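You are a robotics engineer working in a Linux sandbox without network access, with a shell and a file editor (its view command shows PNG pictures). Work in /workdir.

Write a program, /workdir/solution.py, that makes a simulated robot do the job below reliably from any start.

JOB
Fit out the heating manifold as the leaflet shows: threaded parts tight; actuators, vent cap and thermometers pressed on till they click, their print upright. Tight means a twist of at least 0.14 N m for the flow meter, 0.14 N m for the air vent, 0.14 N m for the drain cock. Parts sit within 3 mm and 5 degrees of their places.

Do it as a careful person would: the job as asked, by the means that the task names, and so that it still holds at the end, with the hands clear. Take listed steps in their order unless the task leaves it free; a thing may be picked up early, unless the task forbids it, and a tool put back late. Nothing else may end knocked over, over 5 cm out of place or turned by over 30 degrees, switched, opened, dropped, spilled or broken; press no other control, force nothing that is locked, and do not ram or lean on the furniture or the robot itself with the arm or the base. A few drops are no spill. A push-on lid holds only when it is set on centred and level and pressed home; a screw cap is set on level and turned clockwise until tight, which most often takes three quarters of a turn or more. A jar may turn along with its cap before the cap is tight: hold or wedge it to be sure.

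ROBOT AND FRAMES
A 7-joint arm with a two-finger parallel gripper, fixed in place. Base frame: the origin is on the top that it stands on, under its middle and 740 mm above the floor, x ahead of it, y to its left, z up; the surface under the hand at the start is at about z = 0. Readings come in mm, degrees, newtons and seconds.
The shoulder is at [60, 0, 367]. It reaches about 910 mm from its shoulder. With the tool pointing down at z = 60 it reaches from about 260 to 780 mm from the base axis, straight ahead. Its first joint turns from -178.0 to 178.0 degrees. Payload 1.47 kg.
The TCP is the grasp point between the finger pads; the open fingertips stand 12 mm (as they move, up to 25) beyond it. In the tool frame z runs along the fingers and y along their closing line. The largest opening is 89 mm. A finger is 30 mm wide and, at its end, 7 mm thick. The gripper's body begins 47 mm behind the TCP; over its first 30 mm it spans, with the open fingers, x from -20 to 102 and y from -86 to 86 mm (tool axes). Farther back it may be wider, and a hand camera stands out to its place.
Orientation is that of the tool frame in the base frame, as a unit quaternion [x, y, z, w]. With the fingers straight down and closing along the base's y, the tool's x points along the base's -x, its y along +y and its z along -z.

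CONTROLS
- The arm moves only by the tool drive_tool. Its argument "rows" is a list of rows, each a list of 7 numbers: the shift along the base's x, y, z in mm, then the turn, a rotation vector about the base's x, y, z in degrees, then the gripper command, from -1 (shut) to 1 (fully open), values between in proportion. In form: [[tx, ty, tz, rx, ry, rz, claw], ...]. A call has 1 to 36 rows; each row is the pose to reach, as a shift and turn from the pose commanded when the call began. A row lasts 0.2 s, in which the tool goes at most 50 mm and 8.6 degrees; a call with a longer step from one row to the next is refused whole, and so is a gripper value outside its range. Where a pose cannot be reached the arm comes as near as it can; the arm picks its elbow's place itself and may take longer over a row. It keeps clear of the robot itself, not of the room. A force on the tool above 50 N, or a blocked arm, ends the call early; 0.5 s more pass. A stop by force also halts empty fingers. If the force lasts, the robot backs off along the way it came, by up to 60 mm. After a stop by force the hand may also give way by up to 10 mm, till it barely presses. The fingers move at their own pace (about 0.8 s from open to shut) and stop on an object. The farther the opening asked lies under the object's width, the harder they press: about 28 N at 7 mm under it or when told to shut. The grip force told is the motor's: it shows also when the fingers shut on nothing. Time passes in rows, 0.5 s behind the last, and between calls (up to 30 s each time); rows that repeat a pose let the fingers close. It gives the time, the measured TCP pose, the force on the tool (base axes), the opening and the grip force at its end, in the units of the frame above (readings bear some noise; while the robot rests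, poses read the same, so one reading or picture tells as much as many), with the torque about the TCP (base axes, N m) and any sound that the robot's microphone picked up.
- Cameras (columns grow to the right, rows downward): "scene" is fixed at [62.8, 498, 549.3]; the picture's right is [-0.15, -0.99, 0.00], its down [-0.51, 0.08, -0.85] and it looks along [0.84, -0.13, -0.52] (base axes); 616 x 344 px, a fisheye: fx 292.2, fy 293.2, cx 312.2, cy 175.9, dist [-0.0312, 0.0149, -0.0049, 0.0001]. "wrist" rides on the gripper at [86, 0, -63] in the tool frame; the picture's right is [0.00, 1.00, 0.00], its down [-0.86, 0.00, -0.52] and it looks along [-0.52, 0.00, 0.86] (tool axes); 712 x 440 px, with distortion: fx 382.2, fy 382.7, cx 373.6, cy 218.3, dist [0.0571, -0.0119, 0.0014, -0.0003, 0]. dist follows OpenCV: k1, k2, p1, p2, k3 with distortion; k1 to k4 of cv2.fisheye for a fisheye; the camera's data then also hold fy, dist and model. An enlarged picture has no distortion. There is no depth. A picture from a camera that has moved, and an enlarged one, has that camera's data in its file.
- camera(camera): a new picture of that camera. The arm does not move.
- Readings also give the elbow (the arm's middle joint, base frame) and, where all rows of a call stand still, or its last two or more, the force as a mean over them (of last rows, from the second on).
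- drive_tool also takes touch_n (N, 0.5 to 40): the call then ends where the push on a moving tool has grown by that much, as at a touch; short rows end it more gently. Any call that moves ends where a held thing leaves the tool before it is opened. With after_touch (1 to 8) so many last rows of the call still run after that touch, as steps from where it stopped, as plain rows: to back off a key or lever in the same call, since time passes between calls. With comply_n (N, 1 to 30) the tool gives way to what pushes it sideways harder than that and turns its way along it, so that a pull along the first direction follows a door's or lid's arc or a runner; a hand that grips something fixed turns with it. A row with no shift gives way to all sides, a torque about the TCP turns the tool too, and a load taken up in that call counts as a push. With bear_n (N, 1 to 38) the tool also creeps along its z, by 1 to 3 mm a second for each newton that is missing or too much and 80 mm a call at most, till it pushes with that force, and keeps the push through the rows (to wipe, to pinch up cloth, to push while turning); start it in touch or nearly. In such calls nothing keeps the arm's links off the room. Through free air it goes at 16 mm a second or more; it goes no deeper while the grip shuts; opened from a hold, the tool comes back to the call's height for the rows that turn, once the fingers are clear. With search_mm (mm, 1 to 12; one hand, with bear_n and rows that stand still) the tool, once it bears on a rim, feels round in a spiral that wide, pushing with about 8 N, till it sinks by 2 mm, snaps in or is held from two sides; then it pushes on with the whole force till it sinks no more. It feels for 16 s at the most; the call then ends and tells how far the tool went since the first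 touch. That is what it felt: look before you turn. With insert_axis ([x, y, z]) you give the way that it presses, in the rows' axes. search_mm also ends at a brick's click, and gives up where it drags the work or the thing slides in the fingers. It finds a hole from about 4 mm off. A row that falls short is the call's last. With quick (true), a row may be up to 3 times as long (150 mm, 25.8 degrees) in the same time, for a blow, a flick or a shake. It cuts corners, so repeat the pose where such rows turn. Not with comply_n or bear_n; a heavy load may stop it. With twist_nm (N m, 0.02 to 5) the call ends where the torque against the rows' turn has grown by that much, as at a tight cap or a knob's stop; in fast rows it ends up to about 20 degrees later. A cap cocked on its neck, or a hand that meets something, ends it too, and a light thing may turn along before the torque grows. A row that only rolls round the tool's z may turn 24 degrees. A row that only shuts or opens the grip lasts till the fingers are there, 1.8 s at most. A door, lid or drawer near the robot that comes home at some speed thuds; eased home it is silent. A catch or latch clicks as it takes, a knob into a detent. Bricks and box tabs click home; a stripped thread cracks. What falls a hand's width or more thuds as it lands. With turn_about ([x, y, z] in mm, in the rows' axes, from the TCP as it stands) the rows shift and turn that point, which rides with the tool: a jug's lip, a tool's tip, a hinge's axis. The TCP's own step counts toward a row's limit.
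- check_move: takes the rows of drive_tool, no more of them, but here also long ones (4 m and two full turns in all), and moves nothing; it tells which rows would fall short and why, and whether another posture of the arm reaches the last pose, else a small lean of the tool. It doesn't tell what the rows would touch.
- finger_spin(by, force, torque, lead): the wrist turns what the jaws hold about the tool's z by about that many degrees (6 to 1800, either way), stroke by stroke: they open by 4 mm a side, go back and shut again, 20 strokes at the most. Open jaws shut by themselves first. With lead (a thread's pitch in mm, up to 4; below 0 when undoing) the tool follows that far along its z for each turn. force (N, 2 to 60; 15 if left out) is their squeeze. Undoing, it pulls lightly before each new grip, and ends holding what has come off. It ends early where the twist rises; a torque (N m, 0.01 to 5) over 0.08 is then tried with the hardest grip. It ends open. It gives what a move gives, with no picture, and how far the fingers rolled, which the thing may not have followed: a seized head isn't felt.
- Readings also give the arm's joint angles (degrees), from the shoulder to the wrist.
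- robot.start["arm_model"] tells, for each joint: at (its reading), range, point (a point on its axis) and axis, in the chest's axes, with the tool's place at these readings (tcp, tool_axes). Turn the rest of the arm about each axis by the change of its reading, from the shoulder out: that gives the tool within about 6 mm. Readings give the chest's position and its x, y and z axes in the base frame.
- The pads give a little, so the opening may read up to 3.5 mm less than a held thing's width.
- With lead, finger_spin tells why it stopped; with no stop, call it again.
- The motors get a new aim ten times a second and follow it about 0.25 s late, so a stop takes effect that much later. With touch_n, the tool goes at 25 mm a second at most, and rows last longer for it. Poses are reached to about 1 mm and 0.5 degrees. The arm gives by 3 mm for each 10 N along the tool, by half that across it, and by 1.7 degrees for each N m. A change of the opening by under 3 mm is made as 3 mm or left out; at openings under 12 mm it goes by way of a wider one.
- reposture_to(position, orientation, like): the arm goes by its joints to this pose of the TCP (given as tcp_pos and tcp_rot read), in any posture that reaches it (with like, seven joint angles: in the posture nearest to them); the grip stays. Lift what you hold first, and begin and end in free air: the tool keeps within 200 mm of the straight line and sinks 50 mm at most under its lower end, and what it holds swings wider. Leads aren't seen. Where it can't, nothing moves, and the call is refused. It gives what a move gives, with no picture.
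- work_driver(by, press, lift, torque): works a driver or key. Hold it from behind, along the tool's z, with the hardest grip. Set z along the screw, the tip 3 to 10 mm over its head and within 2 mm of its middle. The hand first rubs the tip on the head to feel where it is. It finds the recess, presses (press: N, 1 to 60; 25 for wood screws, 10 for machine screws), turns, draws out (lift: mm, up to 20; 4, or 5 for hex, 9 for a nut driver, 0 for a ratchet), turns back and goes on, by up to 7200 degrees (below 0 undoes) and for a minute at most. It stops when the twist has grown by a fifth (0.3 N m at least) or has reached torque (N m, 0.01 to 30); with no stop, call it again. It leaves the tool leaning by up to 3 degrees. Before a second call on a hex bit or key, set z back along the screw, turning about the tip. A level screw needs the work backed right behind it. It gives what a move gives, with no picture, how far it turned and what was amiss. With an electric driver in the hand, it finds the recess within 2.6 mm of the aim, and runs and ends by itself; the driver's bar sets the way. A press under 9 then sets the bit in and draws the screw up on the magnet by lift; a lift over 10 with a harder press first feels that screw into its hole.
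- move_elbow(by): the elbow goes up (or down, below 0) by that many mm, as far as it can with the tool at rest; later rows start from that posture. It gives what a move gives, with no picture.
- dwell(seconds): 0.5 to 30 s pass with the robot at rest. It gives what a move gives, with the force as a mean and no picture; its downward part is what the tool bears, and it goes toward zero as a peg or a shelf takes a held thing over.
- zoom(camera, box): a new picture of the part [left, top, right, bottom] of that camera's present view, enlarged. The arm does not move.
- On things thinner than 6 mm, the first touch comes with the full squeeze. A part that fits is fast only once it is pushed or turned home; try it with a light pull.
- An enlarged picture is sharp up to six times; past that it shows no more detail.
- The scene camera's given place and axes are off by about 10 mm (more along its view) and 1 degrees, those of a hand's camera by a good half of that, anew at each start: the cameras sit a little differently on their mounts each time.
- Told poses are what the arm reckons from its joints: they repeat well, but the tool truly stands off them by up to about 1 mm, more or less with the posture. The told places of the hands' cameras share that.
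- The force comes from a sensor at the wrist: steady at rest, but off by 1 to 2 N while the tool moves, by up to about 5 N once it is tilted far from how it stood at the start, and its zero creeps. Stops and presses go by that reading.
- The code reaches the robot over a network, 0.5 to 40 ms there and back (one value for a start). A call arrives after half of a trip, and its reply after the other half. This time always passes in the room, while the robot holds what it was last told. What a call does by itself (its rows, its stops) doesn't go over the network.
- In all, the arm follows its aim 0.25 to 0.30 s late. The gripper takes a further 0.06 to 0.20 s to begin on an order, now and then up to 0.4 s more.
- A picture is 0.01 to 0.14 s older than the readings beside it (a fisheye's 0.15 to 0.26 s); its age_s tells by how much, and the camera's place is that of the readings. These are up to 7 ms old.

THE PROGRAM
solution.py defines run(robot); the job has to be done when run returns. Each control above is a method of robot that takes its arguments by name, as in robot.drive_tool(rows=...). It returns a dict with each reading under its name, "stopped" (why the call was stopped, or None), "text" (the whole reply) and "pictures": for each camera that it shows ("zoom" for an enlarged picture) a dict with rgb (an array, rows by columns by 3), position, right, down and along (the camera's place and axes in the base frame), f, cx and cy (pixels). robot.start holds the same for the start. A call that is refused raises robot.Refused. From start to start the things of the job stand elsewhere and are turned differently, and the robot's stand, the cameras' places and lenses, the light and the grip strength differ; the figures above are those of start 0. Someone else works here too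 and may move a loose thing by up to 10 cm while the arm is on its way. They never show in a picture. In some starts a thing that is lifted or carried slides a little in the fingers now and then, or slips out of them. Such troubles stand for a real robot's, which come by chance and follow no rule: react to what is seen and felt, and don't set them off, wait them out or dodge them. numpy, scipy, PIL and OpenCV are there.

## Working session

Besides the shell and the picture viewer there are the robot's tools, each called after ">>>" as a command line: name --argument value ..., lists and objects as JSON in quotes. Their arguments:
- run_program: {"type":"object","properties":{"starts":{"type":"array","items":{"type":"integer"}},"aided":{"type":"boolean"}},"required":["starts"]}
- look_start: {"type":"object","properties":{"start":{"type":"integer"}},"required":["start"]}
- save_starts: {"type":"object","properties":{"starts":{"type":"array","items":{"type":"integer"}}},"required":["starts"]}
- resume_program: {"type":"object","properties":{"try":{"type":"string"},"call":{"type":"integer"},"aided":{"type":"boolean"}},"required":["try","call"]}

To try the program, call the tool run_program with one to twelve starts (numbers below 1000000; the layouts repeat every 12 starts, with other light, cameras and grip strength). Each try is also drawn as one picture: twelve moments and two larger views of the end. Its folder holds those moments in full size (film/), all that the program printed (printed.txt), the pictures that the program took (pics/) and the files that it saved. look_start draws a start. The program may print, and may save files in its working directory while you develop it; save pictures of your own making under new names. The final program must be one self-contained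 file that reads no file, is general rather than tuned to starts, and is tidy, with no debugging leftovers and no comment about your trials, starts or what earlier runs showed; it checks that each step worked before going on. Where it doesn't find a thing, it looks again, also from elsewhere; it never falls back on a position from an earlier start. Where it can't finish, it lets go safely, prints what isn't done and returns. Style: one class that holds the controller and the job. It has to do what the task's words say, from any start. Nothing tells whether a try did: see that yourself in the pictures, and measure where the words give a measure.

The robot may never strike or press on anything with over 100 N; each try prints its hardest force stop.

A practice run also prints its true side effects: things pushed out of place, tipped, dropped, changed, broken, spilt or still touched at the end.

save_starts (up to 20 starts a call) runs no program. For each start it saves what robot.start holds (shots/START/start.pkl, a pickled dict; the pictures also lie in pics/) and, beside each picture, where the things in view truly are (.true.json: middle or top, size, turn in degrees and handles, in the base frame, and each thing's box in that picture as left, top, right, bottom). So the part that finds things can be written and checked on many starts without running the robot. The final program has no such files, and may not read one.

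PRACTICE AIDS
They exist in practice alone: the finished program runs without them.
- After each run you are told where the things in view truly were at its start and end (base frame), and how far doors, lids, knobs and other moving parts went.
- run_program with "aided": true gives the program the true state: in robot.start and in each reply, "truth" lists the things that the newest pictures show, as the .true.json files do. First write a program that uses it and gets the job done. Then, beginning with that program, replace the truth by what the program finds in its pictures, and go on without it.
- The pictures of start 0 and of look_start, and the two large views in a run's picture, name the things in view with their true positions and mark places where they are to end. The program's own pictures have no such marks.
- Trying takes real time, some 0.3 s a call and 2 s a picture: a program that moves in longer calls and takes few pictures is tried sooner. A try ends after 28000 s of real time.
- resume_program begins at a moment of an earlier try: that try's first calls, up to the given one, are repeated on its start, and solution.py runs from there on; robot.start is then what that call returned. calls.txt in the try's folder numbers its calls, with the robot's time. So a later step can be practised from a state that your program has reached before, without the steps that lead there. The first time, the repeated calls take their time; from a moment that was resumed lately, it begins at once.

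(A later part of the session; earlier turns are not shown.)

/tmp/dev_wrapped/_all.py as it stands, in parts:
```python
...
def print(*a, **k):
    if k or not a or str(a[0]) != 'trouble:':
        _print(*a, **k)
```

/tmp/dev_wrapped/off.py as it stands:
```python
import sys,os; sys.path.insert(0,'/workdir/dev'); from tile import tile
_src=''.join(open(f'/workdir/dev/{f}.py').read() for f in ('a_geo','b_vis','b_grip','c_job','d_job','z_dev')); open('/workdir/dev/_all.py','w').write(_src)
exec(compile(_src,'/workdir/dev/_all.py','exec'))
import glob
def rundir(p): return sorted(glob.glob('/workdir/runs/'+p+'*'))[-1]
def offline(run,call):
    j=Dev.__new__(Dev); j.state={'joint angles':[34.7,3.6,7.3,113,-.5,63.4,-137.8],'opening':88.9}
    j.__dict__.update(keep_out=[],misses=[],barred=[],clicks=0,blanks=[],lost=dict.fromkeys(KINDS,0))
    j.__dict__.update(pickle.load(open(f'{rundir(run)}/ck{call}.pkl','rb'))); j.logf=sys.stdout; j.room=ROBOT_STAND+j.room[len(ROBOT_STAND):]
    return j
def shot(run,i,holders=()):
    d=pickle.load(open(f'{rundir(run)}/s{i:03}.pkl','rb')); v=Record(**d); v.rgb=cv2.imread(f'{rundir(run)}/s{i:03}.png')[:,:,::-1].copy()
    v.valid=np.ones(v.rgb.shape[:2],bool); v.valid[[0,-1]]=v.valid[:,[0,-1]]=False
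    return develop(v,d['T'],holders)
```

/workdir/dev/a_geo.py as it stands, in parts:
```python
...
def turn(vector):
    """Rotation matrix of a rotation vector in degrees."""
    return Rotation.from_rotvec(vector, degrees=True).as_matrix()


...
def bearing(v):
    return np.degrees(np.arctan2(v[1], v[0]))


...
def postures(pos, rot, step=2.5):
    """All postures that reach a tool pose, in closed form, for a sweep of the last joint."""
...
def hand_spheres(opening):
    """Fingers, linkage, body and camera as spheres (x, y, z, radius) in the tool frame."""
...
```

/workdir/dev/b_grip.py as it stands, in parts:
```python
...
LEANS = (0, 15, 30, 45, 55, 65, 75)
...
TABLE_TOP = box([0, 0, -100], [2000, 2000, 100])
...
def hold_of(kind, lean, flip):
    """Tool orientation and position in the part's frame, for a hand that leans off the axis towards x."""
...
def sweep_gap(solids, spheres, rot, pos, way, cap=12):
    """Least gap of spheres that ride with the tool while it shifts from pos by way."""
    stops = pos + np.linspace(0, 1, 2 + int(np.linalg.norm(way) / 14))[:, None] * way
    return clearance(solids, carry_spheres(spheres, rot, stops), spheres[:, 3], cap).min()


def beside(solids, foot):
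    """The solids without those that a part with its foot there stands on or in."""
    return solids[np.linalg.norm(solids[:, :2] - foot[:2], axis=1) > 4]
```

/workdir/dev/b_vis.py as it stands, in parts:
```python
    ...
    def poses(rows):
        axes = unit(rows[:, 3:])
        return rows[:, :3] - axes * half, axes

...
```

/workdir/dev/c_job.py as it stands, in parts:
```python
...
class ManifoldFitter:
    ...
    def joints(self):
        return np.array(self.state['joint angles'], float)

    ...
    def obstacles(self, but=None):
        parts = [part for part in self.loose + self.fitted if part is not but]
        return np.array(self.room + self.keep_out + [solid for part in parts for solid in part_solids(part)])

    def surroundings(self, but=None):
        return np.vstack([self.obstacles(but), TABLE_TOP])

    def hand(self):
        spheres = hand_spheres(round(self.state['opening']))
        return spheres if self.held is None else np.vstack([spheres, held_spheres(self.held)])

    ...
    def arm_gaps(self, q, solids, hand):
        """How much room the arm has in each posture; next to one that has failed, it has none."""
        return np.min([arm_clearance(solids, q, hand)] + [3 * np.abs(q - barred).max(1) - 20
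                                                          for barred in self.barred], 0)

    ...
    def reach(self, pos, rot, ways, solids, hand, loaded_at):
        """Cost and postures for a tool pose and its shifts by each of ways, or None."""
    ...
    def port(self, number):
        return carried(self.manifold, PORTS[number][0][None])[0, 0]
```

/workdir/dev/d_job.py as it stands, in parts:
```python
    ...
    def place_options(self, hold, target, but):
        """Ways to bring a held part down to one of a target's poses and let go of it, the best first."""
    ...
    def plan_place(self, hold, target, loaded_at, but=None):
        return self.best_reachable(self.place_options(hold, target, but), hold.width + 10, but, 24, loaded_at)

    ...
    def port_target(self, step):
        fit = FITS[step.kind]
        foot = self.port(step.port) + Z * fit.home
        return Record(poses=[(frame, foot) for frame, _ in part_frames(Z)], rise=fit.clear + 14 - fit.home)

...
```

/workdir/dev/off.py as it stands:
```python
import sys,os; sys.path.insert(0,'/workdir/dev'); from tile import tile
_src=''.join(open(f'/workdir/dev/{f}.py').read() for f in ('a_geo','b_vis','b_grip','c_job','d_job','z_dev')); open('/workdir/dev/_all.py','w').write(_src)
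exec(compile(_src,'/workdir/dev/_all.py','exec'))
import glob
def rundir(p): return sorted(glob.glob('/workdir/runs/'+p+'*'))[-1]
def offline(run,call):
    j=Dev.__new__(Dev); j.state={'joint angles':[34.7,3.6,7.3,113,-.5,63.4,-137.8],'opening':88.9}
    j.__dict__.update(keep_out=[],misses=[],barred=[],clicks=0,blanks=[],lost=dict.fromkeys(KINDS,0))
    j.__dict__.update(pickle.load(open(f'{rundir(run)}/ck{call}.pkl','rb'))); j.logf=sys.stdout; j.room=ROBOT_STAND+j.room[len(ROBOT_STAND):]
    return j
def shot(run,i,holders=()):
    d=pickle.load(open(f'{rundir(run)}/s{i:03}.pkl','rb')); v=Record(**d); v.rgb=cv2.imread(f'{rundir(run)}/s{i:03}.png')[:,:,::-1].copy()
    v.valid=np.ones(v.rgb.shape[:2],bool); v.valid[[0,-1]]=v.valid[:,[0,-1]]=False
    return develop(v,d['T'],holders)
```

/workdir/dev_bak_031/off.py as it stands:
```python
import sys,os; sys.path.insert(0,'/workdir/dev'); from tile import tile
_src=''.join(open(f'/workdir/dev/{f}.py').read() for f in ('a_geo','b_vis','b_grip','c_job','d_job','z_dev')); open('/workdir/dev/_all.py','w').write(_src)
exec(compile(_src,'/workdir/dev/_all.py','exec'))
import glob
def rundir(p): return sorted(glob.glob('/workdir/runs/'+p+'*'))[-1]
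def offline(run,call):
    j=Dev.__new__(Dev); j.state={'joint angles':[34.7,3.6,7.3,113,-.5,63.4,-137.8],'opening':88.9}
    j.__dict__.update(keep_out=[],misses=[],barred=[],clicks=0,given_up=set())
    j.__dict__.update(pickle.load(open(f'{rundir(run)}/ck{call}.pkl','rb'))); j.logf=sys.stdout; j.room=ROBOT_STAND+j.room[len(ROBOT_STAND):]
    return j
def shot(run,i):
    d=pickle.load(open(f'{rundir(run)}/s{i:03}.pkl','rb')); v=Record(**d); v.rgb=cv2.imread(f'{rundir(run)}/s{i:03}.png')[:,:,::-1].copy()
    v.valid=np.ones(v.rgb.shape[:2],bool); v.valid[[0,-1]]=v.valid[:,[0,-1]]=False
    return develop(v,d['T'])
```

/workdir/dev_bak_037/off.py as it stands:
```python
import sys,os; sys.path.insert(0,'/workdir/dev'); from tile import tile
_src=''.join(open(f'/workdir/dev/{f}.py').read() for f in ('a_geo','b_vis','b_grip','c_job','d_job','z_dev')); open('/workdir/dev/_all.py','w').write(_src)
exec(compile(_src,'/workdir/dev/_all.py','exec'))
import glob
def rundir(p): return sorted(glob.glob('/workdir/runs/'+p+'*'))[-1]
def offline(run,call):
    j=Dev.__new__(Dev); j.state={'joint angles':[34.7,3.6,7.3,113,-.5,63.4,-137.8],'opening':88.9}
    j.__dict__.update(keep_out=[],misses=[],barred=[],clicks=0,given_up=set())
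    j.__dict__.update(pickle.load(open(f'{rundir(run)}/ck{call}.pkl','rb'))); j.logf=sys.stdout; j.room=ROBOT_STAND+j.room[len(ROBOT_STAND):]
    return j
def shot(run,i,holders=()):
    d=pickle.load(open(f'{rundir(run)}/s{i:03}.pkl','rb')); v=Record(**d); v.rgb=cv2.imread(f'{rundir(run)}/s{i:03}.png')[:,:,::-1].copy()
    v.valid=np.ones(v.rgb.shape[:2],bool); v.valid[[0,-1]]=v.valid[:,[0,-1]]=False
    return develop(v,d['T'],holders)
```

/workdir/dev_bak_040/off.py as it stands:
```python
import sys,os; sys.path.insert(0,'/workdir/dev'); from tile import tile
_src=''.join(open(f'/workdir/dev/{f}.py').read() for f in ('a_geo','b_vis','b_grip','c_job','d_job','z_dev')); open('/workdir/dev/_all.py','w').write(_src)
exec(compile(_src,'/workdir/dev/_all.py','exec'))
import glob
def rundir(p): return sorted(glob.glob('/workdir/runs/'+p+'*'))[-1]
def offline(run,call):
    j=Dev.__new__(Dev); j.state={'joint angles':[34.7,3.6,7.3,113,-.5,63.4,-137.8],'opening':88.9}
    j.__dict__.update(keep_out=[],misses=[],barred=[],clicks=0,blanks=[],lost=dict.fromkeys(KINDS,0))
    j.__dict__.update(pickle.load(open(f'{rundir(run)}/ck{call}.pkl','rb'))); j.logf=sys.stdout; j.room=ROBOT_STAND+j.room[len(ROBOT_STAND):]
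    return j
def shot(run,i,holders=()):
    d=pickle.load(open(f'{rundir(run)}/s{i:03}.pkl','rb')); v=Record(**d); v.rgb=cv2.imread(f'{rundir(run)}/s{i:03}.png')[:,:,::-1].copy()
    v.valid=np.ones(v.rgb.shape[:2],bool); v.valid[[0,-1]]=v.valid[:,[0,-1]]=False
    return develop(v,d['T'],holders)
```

```bash
cd /workdir; cat dev/z_dev.py; cat dev/e5.py; ./ev 042_start104 150 | tail -70
```

```text
import pickle, os, time, traceback
np.set_printoptions(precision=1, suppress=True, linewidth=200)


class Dev(ManifoldFitter):
    def __init__(self, robot, resume=None):
        self.calls, self.shots, self.logf, self.truth = 0, 0, open('log.txt', 'w'), {}
        if resume:
            self.__dict__.update(pickle.load(open(f'/workdir/runs/{resume[0]}/ck{resume[1]}.pkl', 'rb')))
            self.robot, self.state = robot, robot.start
            self.__dict__.setdefault('blanks', []); self.__dict__.setdefault('lost', dict.fromkeys(KINDS, 0))
            self.room = ROBOT_STAND + self.room[len(ROBOT_STAND):]
        else:
            super().__init__(robot)

    def log(self, *a):
        print(*a, file=self.logf, flush=True)

    def call(self, control, **a):
        brief = {k: v for k, v in a.items() if k not in ('rows', 'like', 'turn_about', 'orientation', 'position', 'camera', 'box')}
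        if 'rows' in a:
            brief['n'], brief['last'] = len(a['rows']), np.round(a['rows'][-1], 1).tolist()
        try:
            r = super().call(control, **a)
        except self.robot.Refused as e:
            self.log(self.calls, control, brief, 'REFUSED', e, self.joints, np.round(a.get('like', 0), 1), np.round(a.get('position', 0)))
            raise
        self.calls += 1
        extra = [l for l in r['text'].split('\n') if not l.startswith(('clock', 'tcp_', 'wrist_force', 'torque:', 'opening', 'finger_force', 'joint angles', 'elbow', 'chest', 'truth', 'joints allow', 'stops so far', 'stopped in', 'mean force'))]
        if control == 'check_move' and 'would fall short' in r:
            self.log(self.calls, 'SHORT', self.joints, r['text'])
        if control == 'reposture_to':
            brief = self.joints.round().astype(int)
        if 'tcp_pos' in r and control not in ('camera', 'zoom'):
            self.log(self.calls, f"t={r['clock']:.0f}", control[:5], brief, 'p', self.pos, 'F', r['wrist_force'], 'T', r['torque'], 'w', r['opening'], 'g', r['finger_force'], '|', r['stopped'] or '', ' '.join(extra)[:400])
        if control in ('camera', 'zoom'):
            self.last_truth = r.get('truth') or []
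        for t in r.get('truth') or []:
            self.truth[t['name'], round(t['centre'][0] / 8), round(t['centre'][1] / 8)] = t
        if control in ('camera', 'zoom') and getattr(self, 'watch', None):
            T = [t for t in r.get('truth') or [] if self.watch in t['name']]
            if T:
                t = min(T, key=lambda t: np.linalg.norm(np.array(t['centre']) - self.pos))
                self.log('   TRUE', {k: v for k, v in t.items() if k not in ('box', 'name')})
        return r

    def snap(self, *a, **k):
        v = super().snap(*a, **k)
        self.shots += 1
        self.log(self.calls, 'shot', self.shots)
        cv2.imwrite(f's{self.shots:03}.png', v.rgb[:, :, ::-1])
        pickle.dump({k: x for k, x in v.__dict__.items() if k not in ('fits', 'edges', 'clear', 'rgb', 'valid')} | {'T': self.table_colour, 'truth': self.last_truth}, open(f's{self.shots:03}.pkl', 'wb'))
        return v

    def check(self, note=''):
        pickle.dump({k: v for k, v in self.__dict__.items() if k not in ('robot', 'logf')}, open(f'ck{self.calls}.pkl', 'wb'))
        self.log('CHECK', self.calls, note)

    def nearest_truth(self, kind, near):
        T = [t for t in self.state.get('truth') or [] if kind in t['name']]
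        return min(T, key=lambda t: np.linalg.norm(np.array(t['centre']) - near), default=None)

    def fit(self, step):
        self.check(f'{step.kind} {step.port}')
        self.watch = step.kind
        try:
            super().fit(step)
        except Exception as e:
            self.log('TROUBLE', e, '' if isinstance(e, (Trouble, self.robot.Refused)) else 'BUG ' + traceback.format_exc())
            raise

    def make_room(self):
        self.check('make_room')
        self.log('LOOSE', [(p.kind, middle(p).round().tolist(), p.tilt) for p in self.loose])
        try:
            super().make_room()
        except Exception as e:
            self.log('TROUBLE', e, '' if isinstance(e, (Trouble, self.robot.Refused)) else 'BUG ' + traceback.format_exc())
            raise

    def take(self, part, plan):
        self.watch = part.kind
        self.log('TAKE', part.kind, middle(part), part.axis * 10, 'lean', plan.hold.lean, plan.hold.flip, 'cost', round(plan.cost))
        super().take(part, plan)

    def locate(self, part, view):
        seen = super().locate(part, view)
        self.log('   SEEN', seen and (middle(seen), round(seen.outline, 2)))
        return seen

    def examine(self, kind, point):
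        self.watch = kind
        found = super().examine(kind, point)
        self.log('EXAMINE', kind, point, found and (middle(self.loose[-1]), round(self.loose[-1].tilt), bool(self.loose[-1].stray), round(self.loose[-1].worth, 2)))
        return found

    def drag(self, part):
        self.log('DRAG', part.kind, middle(part))
        return super().drag(part)

    def bring_over(self, target):
        place = super().bring_over(target)
        if place is not None and self.state.get('truth') is not None and False:
            frame = self.rot @ self.held.rot.T
            guess = self.pos - frame @ self.held.pos + frame[:, 2] * length(self.held.kind) / 2
            self.snap(guess, length(self.held.kind) + 45)
            self.log('   HOLD guess', guess)
        return place

    def set_in(self, step):
        self.check('set_in')
        super().set_in(step)

    def recover(self):
        self.log('RECOVER')
        try:
            super().recover()
        except Exception as e:
            self.log('TROUBLE in recover', e, '' if isinstance(e, (Trouble, self.robot.Refused)) else 'BUG ' + traceback.format_exc())
            raise


_print = print
def print(*a, **k):
    if k or not a or str(a[0]) != 'setback:':
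        _print(*a, **k)


def run(robot):
    Dev(robot).work()
EXP 021/022: insert is a progressive press fit: in grip 9N->foot 70, 16N->66, fingertip ~26N -> home foot 57 (no sound). thermometer: first bump at foot 71 (~18N), 62 at 22N, 'heard: snap' at ~28N -> foot 58 top 87. bear_n overshoots (52N stop) at break-through; pushing down gives radial-outward lateral force (~0.4*F) -> null it. Actuator on unseated insert tips over. After bear the commanded pose stays ~0.4mm/N lower.
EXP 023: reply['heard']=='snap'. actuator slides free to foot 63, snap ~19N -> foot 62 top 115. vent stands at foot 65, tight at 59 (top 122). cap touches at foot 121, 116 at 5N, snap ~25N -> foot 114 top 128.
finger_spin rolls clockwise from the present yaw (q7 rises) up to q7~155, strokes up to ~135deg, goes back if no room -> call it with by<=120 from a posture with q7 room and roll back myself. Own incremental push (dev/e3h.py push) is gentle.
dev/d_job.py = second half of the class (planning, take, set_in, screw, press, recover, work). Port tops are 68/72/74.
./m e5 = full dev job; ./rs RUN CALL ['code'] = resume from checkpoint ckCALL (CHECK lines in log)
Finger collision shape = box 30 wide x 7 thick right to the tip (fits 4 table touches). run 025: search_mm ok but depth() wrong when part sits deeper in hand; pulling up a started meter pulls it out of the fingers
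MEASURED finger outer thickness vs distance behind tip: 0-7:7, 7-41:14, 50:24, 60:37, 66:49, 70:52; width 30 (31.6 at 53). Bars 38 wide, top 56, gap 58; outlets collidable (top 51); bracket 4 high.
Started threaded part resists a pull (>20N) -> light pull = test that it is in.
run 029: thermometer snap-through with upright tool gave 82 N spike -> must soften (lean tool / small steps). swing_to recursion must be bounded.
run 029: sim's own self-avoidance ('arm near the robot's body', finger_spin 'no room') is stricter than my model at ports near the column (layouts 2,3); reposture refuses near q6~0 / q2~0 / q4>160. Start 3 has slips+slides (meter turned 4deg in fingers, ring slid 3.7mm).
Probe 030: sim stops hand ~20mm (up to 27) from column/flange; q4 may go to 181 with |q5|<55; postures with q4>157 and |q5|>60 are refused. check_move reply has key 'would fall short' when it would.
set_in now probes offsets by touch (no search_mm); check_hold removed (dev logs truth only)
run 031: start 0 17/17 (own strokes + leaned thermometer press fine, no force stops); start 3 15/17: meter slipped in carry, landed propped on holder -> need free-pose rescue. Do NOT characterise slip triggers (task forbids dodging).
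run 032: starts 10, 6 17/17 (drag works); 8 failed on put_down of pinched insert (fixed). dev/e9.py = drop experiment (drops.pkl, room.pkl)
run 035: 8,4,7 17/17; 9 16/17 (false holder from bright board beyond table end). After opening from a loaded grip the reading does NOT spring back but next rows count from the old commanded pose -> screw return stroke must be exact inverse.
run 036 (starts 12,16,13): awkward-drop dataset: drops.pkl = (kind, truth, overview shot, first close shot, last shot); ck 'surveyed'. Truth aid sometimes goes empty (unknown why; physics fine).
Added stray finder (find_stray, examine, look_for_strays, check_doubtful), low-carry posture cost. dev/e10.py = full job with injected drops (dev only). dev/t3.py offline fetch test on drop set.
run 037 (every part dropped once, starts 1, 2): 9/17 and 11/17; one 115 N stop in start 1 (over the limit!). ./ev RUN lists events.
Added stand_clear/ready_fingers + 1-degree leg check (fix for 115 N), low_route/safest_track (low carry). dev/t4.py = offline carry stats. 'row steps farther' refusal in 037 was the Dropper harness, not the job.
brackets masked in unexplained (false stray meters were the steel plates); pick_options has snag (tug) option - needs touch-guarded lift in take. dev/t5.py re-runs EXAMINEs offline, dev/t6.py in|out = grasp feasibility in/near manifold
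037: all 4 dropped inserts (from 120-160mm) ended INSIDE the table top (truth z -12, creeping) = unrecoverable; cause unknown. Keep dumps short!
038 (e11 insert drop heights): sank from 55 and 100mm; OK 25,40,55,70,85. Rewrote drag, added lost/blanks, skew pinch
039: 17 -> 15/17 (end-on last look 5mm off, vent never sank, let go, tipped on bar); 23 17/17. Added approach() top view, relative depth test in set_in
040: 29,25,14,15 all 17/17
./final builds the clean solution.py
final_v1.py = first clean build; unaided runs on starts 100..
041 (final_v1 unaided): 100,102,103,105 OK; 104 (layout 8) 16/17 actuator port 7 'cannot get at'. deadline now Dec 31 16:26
CHECK 23 make_room
TAKE valve insert [217 132 14] [0 0 10] lean None None cost 50
TROUBLE the valve insert needs another grasp 
CHECK 29 make_room
TAKE valve insert [218 133 14] [0 0 10] lean None None cost 52
TROUBLE the valve insert needs another grasp 
CHECK 37 make_room
TAKE valve insert [218 133 14] [0 0 10] lean None None cost 51
TROUBLE the valve insert needs another grasp 
EXAMINE valve insert [142 -38 20 ] False
EXAMINE valve insert [140 361 20 ] False
EXAMINE valve insert [189 118 20 ] False
EXAMINE valve insert [141 5 20 ] False
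EXAMINE valve insert [186 339 20 ] False
EXAMINE valve insert [173 -50 20 ] False
EXAMINE valve insert [-13 434 20 ] False
EXAMINE valve insert [243 -196 20 ] False
EXAMINE valve insert [185 321 20 ] False
EXAMINE valve insert [402 -226 20 ] False
CHECK 198 make_room
TAKE valve insert [218 132 14] [0 0 10] lean None None cost 56
DRAG air vent [133 -34 16]
CHECK 230 flow meter 1
TAKE flow meter [338 438 10] [-1 -9 -1 ] lean 55 0 cost 21
CHECK 321 flow meter 2
TAKE flow meter [357 215 10] [-6 7 -1 ] lean 75 0 cost 46
CHECK 402 flow meter 3
TAKE flow meter [125 330 10] [-0 -9 -1 ] lean 105 0 cost 79
TAKE flow meter [84 429 10] [-6 -7 -1 ] lean 65 1 cost 21
CHECK 500 lock ring 1
TAKE lock ring [339 310 7 ] [0 0 10] lean 0 0 cost 0
CHECK 532 lock ring 2
TAKE lock ring [128 542 7 ] [0 0 10] lean 0 0 cost 0
CHECK 570 lock ring 3
TAKE lock ring [180 673 7 ] [0 0 10] lean 0 0 cost 0
CHECK 610 drain cock 5
TAKE drain cock [19 473 13] [-9 -4 0] lean 55 0 cost 33
CHECK 818 air vent 0
EXAMINE air vent [102 -106 16] False
TAKE air vent [64 578 16] [0 10 0] lean 75 1 cost 11
CHECK 913 vent cap 0
TAKE vent cap [68 268 7 ] [0 0 10] lean 15 0 cost 22
CHECK 963 valve insert 6
TAKE valve insert [410 -144 14] [0 0 10] lean 15 1 cost 5
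CHECK 1030 valve insert 7
TAKE valve insert [169 -312 14] [0 0 10] lean 15 1 cost 5
TROUBLE the valve insert cannot be fitted in this grasp 
CHECK 1048 valve insert 7
TAKE valve insert [177 -350 14] [0 0 10] lean 30 1 cost 4
TROUBLE the valve insert did not go home 
CHECK 1119 valve insert 7
CHECK 1152 valve insert 8
TAKE valve insert [-62 -320 14] [0 0 10] lean 0 0 cost 5
CHECK 1230 actuator 6
TAKE actuator [349 -60 20 ] [-7 -7 0 ] lean 45 0 cost 23
TROUBLE the actuator cannot be fitted in this grasp 
CHECK 1251 actuator 6
TAKE actuator [506 -169 26] [0 0 10] lean 30 1 cost 4
CHECK 1288 actuator 7
TAKE actuator [279 -95 20 ] [-1 9 0 ] lean 55 0 cost 101
TROUBLE the actuator needs another grasp 
CHECK 1297 actuator 7
TAKE actuator [372 -230 20 ] [0 -10 0 ] lean 45 1 cost 59
CHECK 1342 actuator 8
TAKE actuator [280 -92 20 ] [-1 9 0 ] lean 105 0 cost 25
TAKE actuator [416 -199 20 ] [-3 9 0 ] lean 45 0 cost 23
CHECK 1401 blue thermometer 9
TAKE blue thermometer [280 -250 14] [0 0 10] lean 0 0 cost 0
CHECK 1467 red thermometer 4
TAKE red thermometer [323 120 14] [0 0 10] lean 15 0 cost 35
```

```bash
cd /workdir; cat > dev/t.py <<'EOF'
exec(open('/workdir/dev/off.py').read())
for ck,k in ((1041,10),(1240,12)):
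    j=offline('042_start104',ck)
    step=j.steps[k]; print('=====',step.kind,step.port,'joints',j.joints,'pos',j.pos,'barred',len(j.barred),'held',j.held.lean,j.held.flip,j.held.pos, 'manifold',j.manifold)
    tgt=j.port_target(step)
    opts=j.place_options(j.held,tgt,None)
    print(len(opts),'options')
    solids=j.obstacles(); hand=hand_spheres(j.held.width+10)
    for o in opts:
        S=np.vstack([solids,TABLE_TOP])
        q=postures(o.pos,o.rot)
        g=j.arm_gaps(q,S,hand) if len(q) else np.array([-99])
        r=j.reach(o.pos,o.rot,o.ways,solids,hand,j.joints)
        print(round(bearing(o.frame[:,0])),'cost',round(o.cost),'n',len(q),'maxgap',g.max().round(1),'n>6',(g>6).sum(),'reach',r and (round(r[0]),r[1][1].round()))
    t=time.time(); p=j.plan_place(j.held,tgt,j.joints); print('plan',p and p.postures,time.time()-t)
    if p:
        goal=p.postures[1]
        print('gap goal',j.arm_gaps(goal[None],j.surroundings(),j.hand()), 'start',j.arm_gaps(j.joints[None],j.surroundings(),j.hand()))
        for pl,*terms in [(j.low_route,15,400),(j.low_route,11,None),(j.route,22),(j.route,9)]:
            t=time.time(); w=pl(goal,*terms); print(pl.__name__,terms,w and len(w),round(time.time()-t,1))
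EOF
OMP_NUM_THREADS=1 python3 dev/t.py; ./lg 042_start104 1036 1046 | cut -c1-220
```

```text
===== valve insert 7 joints [-72.1  17.6  -6.7 166.2 -20.9 -19.3   2.5] pos [ 167.5 -308.2   65.7] barred 0 held 15 1 [ 3.3  0.  39.2] manifold [215.3 149.7   0.2]
1 options
0 cost 32 n 173 maxgap 40.0 n>6 141 reach (135, array([  60.,   13.,  -26.,  149., -155.,  -34.,   10.]))
plan [array([  54.4,   18.8,  -22.5,  149.4, -148.6,  -29.8,    2.5]), array([  59.8,   13.2,  -26.4,  149.3, -154.6,  -34.3,   10.3]), array([  61. ,   10.9,  -28.4,  146.9, -158.5,  -38.3,   13.7])] 0.08878135681152344
gap goal [39.] start [40.]
low_route [15, 400] None 0.6
low_route [11, None] None 0.1
route [22] None 2.1
route [9] None 2.4
===== actuator 6 joints [ -45.7   22.6    3.3  151.1   70.3   47.5 -150.4] pos [336.2 -78.3  61.8] barred 5 held 45 0 [16.3  0.  48.7] manifold [215.3 149.7   0.2]
0 options
plan None 0.08531880378723145
1037 t=1691 drive {n: 1 [2.7 -2.9 -13 0.2 0.2 0.2 -0.2]} p [ 160.9 -294.8 94.1] F [-0.8 0.4 -0.1] w 34.0
1038 t=1694 drive {touch_n: 5 n: 12 [6.9 -13.1 -54.6 -0.2 -0.1 0 -0.2]} p [ 168.1 -309.1 39.2] F [-0.7 -0.2 -0.1] w 34.0
1039 t=1695 drive {n: 1 [0 0 0 0 0 0 -1]} p [ 167.6 -308.8 39.5] F [-0.3 0.1 -0.5] w 22.0
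1040 t=1696 drive {n: 1 [0 0 2 0 0 0 -1]} p [ 167.6 -308.5 41.1] F [-0.6 0.1 -0.2] w 22.0
1041 t=1697 drive {n: 2 [0 0 24.5 0 0 0 -1]} p [ 167.5 -308.2 65.7] F [-0.5 0 -0.6] w 22.0
CHECK 1041 set_in
TROUBLE the valve insert cannot be fitted in this grasp
RECOVER
1042 t=1728 dwell {seconds: 1} p [ 167.9 -308.6 65.7] F [-0.6 0.2 -0.7] w 22.0
1043 t=1729 repos [-84 15 3 159 -29 -10 8] p [ 175.7 -347.4 84.5] F [-0.4 -0.1 -0.6] w 22.0
1045 t=1730 drive {n: 1 [0 -0.2 -0.3 0.2 0.2 0.1 -1]} p [ 176.1 -347.9 84.7] F [-0.6 0.2 -0.7] w 22.0
1046 t=1734 drive {touch_n: 2.5 n: 18 [-0.4 0.3 -51.5 -0.1 -0.2 0 -1]} p [ 174.9 -347.1 39.2] F [-1 0.5 1.1] w 22.0 stopped in row 18: touch;
```

```bash
cd /workdir; ls runs/041_start104 | head; cat runs/041_start104/printed.txt | cut -c1-160; wc -l runs/041_start104/calls.txt; sed -n 1,3p runs/041_start104/calls.txt | cut -c1-250
```

```text
calls.txt
film
film.png
pics
printed.txt
solution.py
setback: the valve insert needs another grasp
setback: the valve insert needs another grasp
setback: the valve insert needs another grasp
setback: the valve insert needs another grasp
setback: the valve insert is not where it was
setback: the valve insert is not where it was
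setback: the valve insert is not where it was
setback: the valve insert is caught on something
setback: the valve insert is not where it was
setback: the valve insert is not where it was
setback: the valve insert is not where it was
setback: the valve insert needs another grasp
setback: the hand cannot get at the actuator
not done: actuator at port 7: the hand cannot get at the actuator
16 of 17 parts fitted and checked
2087 runs/041_start104/calls.txt
1 0.9 s drive_tool
2 6.5 s reposture_to
3 6.5 s camera
```

```bash
cd /workdir; cat > dev/t.py <<'EOF'
exec(open('/workdir/dev/off.py').read())
for ck,k in ((1030,10),(1230,12),(1288,13),(1342,14)):
  j=offline('042_start104',ck)
  step=j.steps[k]; print('=====',step.kind,step.port,'barred',len(j.barred))
  tgt=j.port_target(step)
  for bar in (j.barred,[]):
    j.barred=bar
    out=[]
    for lean in LEANS:
        for flip in (0,1):
            h=hold_of(step.kind,lean,flip)
            opts=j.place_options(h,tgt,None)
            ok=[o for o in opts if j.reach(o.pos,o.rot,o.ways,j.obstacles(),hand_spheres(h.width+10),None)]
            out.append(f'{lean}/{flip}:{len(opts)},{len(ok)},{round(min([o.cost for o in ok],default=-1))}')
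    print(' '.join(out))
EOF
OMP_NUM_THREADS=1 python3 dev/t.py
```

```text
===== valve insert 7 barred 0
0/0:2,0,-1 0/1:2,0,-1 15/0:0,0,-1 15/1:1,1,26 30/0:0,0,-1 30/1:1,1,28 45/0:0,0,-1 45/1:0,0,-1 55/0:0,0,-1 55/1:0,0,-1 65/0:0,0,-1 65/1:0,0,-1 75/0:0,0,-1 75/1:0,0,-1
0/0:2,0,-1 0/1:2,0,-1 15/0:0,0,-1 15/1:1,1,26 30/0:0,0,-1 30/1:1,1,28 45/0:0,0,-1 45/1:0,0,-1 55/0:0,0,-1 55/1:0,0,-1 65/0:0,0,-1 65/1:0,0,-1 75/0:0,0,-1 75/1:0,0,-1
===== actuator 6 barred 5
0/0:1,0,-1 0/1:1,0,-1 15/0:1,1,25 15/1:1,1,29 30/0:0,0,-1 30/1:1,1,27 45/0:0,0,-1 45/1:0,0,-1 55/0:0,0,-1 55/1:0,0,-1 65/0:0,0,-1 65/1:0,0,-1 75/0:0,0,-1 75/1:0,0,-1
0/0:1,0,-1 0/1:1,0,-1 15/0:1,1,25 15/1:1,1,29 30/0:0,0,-1 30/1:1,1,27 45/0:0,0,-1 45/1:0,0,-1 55/0:0,0,-1 55/1:0,0,-1 65/0:0,0,-1 65/1:0,0,-1 75/0:0,0,-1 75/1:0,0,-1
===== actuator 7 barred 5
0/0:0,0,-1 0/1:0,0,-1 15/0:0,0,-1 15/1:0,0,-1 30/0:0,0,-1 30/1:0,0,-1 45/0:0,0,-1 45/1:0,0,-1 55/0:0,0,-1 55/1:0,0,-1 65/0:0,0,-1 65/1:0,0,-1 75/0:0,0,-1 75/1:0,0,-1
0/0:0,0,-1 0/1:0,0,-1 15/0:0,0,-1 15/1:0,0,-1 30/0:0,0,-1 30/1:0,0,-1 45/0:0,0,-1 45/1:0,0,-1 55/0:0,0,-1 55/1:0,0,-1 65/0:0,0,-1 65/1:0,0,-1 75/0:0,0,-1 75/1:0,0,-1
===== actuator 8 barred 5
0/0:0,0,-1 0/1:0,0,-1 15/0:0,0,-1 15/1:0,0,-1 30/0:0,0,-1 30/1:0,0,-1 45/0:0,0,-1 45/1:0,0,-1 55/0:0,0,-1 55/1:0,0,-1 65/0:0,0,-1 65/1:0,0,-1 75/0:0,0,-1 75/1:0,0,-1
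0/0:0,0,-1 0/1:0,0,-1 15/0:0,0,-1 15/1:0,0,-1 30/0:0,0,-1 30/1:0,0,-1 45/0:0,0,-1 45/1:0,0,-1 55/0:0,0,-1 55/1:0,0,-1 65/0:0,0,-1 65/1:0,0,-1 75/0:0,0,-1 75/1:0,0,-1
```

```bash
cd /workdir; cat > dev/t.py <<'EOF'
exec(open('/workdir/dev/off.py').read())
j=offline('042_start104',1288); step=j.steps[13]; tgt=j.port_target(step)
solids=j.obstacles()
res=[]
for lean in (0,8,15,22,30,45,55):
  for flip in (0,1):
    hold=hold_of(step.kind,lean,flip)
    closed,opened=hand_spheres(hold.width),hand_spheres(hold.width+10)
    foot=tgt.poses[0][1]; others=beside(solids,foot)
    for yaw in range(0,360,5):
        frame=turn(Z*yaw); rot=frame@hold.rot; pos=foot+frame@hold.pos
        ways=[Z*tgt.rise,-rot[:,2]*50]
        g=min(sweep_gap(others,closed,rot,pos,ways[0]),sweep_gap(others,opened,rot,pos,ways[1]))
        res.append((g,lean,flip,yaw,rot,pos,ways,closed,opened))
res.sort(key=lambda r:-r[0])
for g,lean,flip,yaw,rot,pos,ways,closed,opened in res[:22]:
    per=[min(sweep_gap(s[None],closed,rot,pos,ways[0]),sweep_gap(s[None],opened,rot,pos,ways[1])) for s in others]
    s=others[np.argmin(per)]
    sp=[sweep_gap(s[None],opened[k:k+1],rot,pos,ways[1]) for k in range(len(opened))]
    r=j.reach(pos,rot,ways,solids,opened,None)
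    print(round(g,1),lean,flip,yaw,'solid',s[:3],s[12:],'sphere',opened[np.argmin(sp)],'reach',r and round(r[0]))
print([ (k,j.port(k).round().tolist()) for k in range(10)])
EOF
OMP_NUM_THREADS=1 python3 dev/t.py
```

```text
0.9 30 0 180 solid [167.6  89.5  87.5] [20.  20.  25.5  1. ] sphere [  0.  -38.6  15.3   0.5] reach None
0.9 30 1 180 solid [167.6  89.5  87.5] [20.  20.  25.5  1. ] sphere [ 0.  38.6 15.3  0.5] reach None
0.9 22 0 180 solid [167.6  89.5  87.5] [20.  20.  25.5  1. ] sphere [  0.  -38.6  15.3   0.5] reach None
0.9 22 1 180 solid [167.6  89.5  87.5] [20.  20.  25.5  1. ] sphere [ 0.  38.6 15.3  0.5] reach None
0.9 15 0 180 solid [167.6  89.5  87.5] [20.  20.  25.5  1. ] sphere [  0.  -38.6  15.3   0.5] reach None
0.9 15 1 180 solid [167.6  89.5  87.5] [20.  20.  25.5  1. ] sphere [ 0.  38.6 15.3  0.5] reach None
0.9 8 0 180 solid [167.6  89.5  87.5] [20.  20.  25.5  1. ] sphere [  0.  -38.6  15.3   0.5] reach None
0.9 8 1 180 solid [167.6  89.5  87.5] [20.  20.  25.5  1. ] sphere [ 0.  38.6 15.3  0.5] reach None
0.9 0 0 0 solid [167.6  89.5  87.5] [20.  20.  25.5  1. ] sphere [ 0.  38.6 15.3  0.5] reach None
0.9 0 0 180 solid [167.6  89.5  87.5] [20.  20.  25.5  1. ] sphere [  0.  -38.6  15.3   0.5] reach None
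0.9 0 1 0 solid [167.6  89.5  87.5] [20.  20.  25.5  1. ] sphere [  0.  -38.6  15.3   0.5] reach None
0.9 0 1 180 solid [167.6  89.5  87.5] [20.  20.  25.5  1. ] sphere [ 0.  38.6 15.3  0.5] reach None
0.9 8 0 0 solid [167.6  89.5  87.5] [20.  20.  25.5  1. ] sphere [ 0.  38.6 15.3  0.5] reach 152
0.9 8 1 0 solid [167.6  89.5  87.5] [20.  20.  25.5  1. ] sphere [  0.  -38.6  15.3   0.5] reach 106
0.9 30 1 0 solid [167.6  89.5  87.5] [20.  20.  25.5  1. ] sphere [  0.  -38.6  15.3   0.5] reach 98
0.9 15 0 0 solid [167.6  89.5  87.5] [20.  20.  25.5  1. ] sphere [ 0.  38.6 15.3  0.5] reach 112
0.9 15 1 0 solid [167.6  89.5  87.5] [20.  20.  25.5  1. ] sphere [  0.  -38.6  15.3   0.5] reach 107
0.9 22 0 0 solid [167.6  89.5  87.5] [20.  20.  25.5  1. ] sphere [ 0.  38.6 15.3  0.5] reach 105
0.9 22 1 0 solid [167.6  89.5  87.5] [20.  20.  25.5  1. ] sphere [  0.  -38.6  15.3   0.5] reach 105
0.8 8 1 185 solid [167.6  89.5  87.5] [20.  20.  25.5  1. ] sphere [-7.  38.6 15.3  0.5] reach None
0.8 8 0 185 solid [167.6  89.5  87.5] [20.  20.  25.5  1. ] sphere [  7.  -38.6  15.3   0.5] reach None
0.8 0 0 185 solid [167.6  89.5  87.5] [20.  20.  25.5  1. ] sphere [  7.  -38.6  15.3   0.5] reach None
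[(0, [264.0, 30.0, 68.0]), (1, [264.0, 90.0, 68.0]), (2, [263.0, 150.0, 68.0]), (3, [263.0, 210.0, 68.0]), (4, [263.0, 270.0, 74.0]), (5, [168.0, 30.0, 68.0]), (6, [168.0, 90.0, 72.0]), (7, [167.0, 150.0, 72.0]), (8, [167.0, 210.0, 72.0]), (9, [167.0, 270.0, 74.0])]
```

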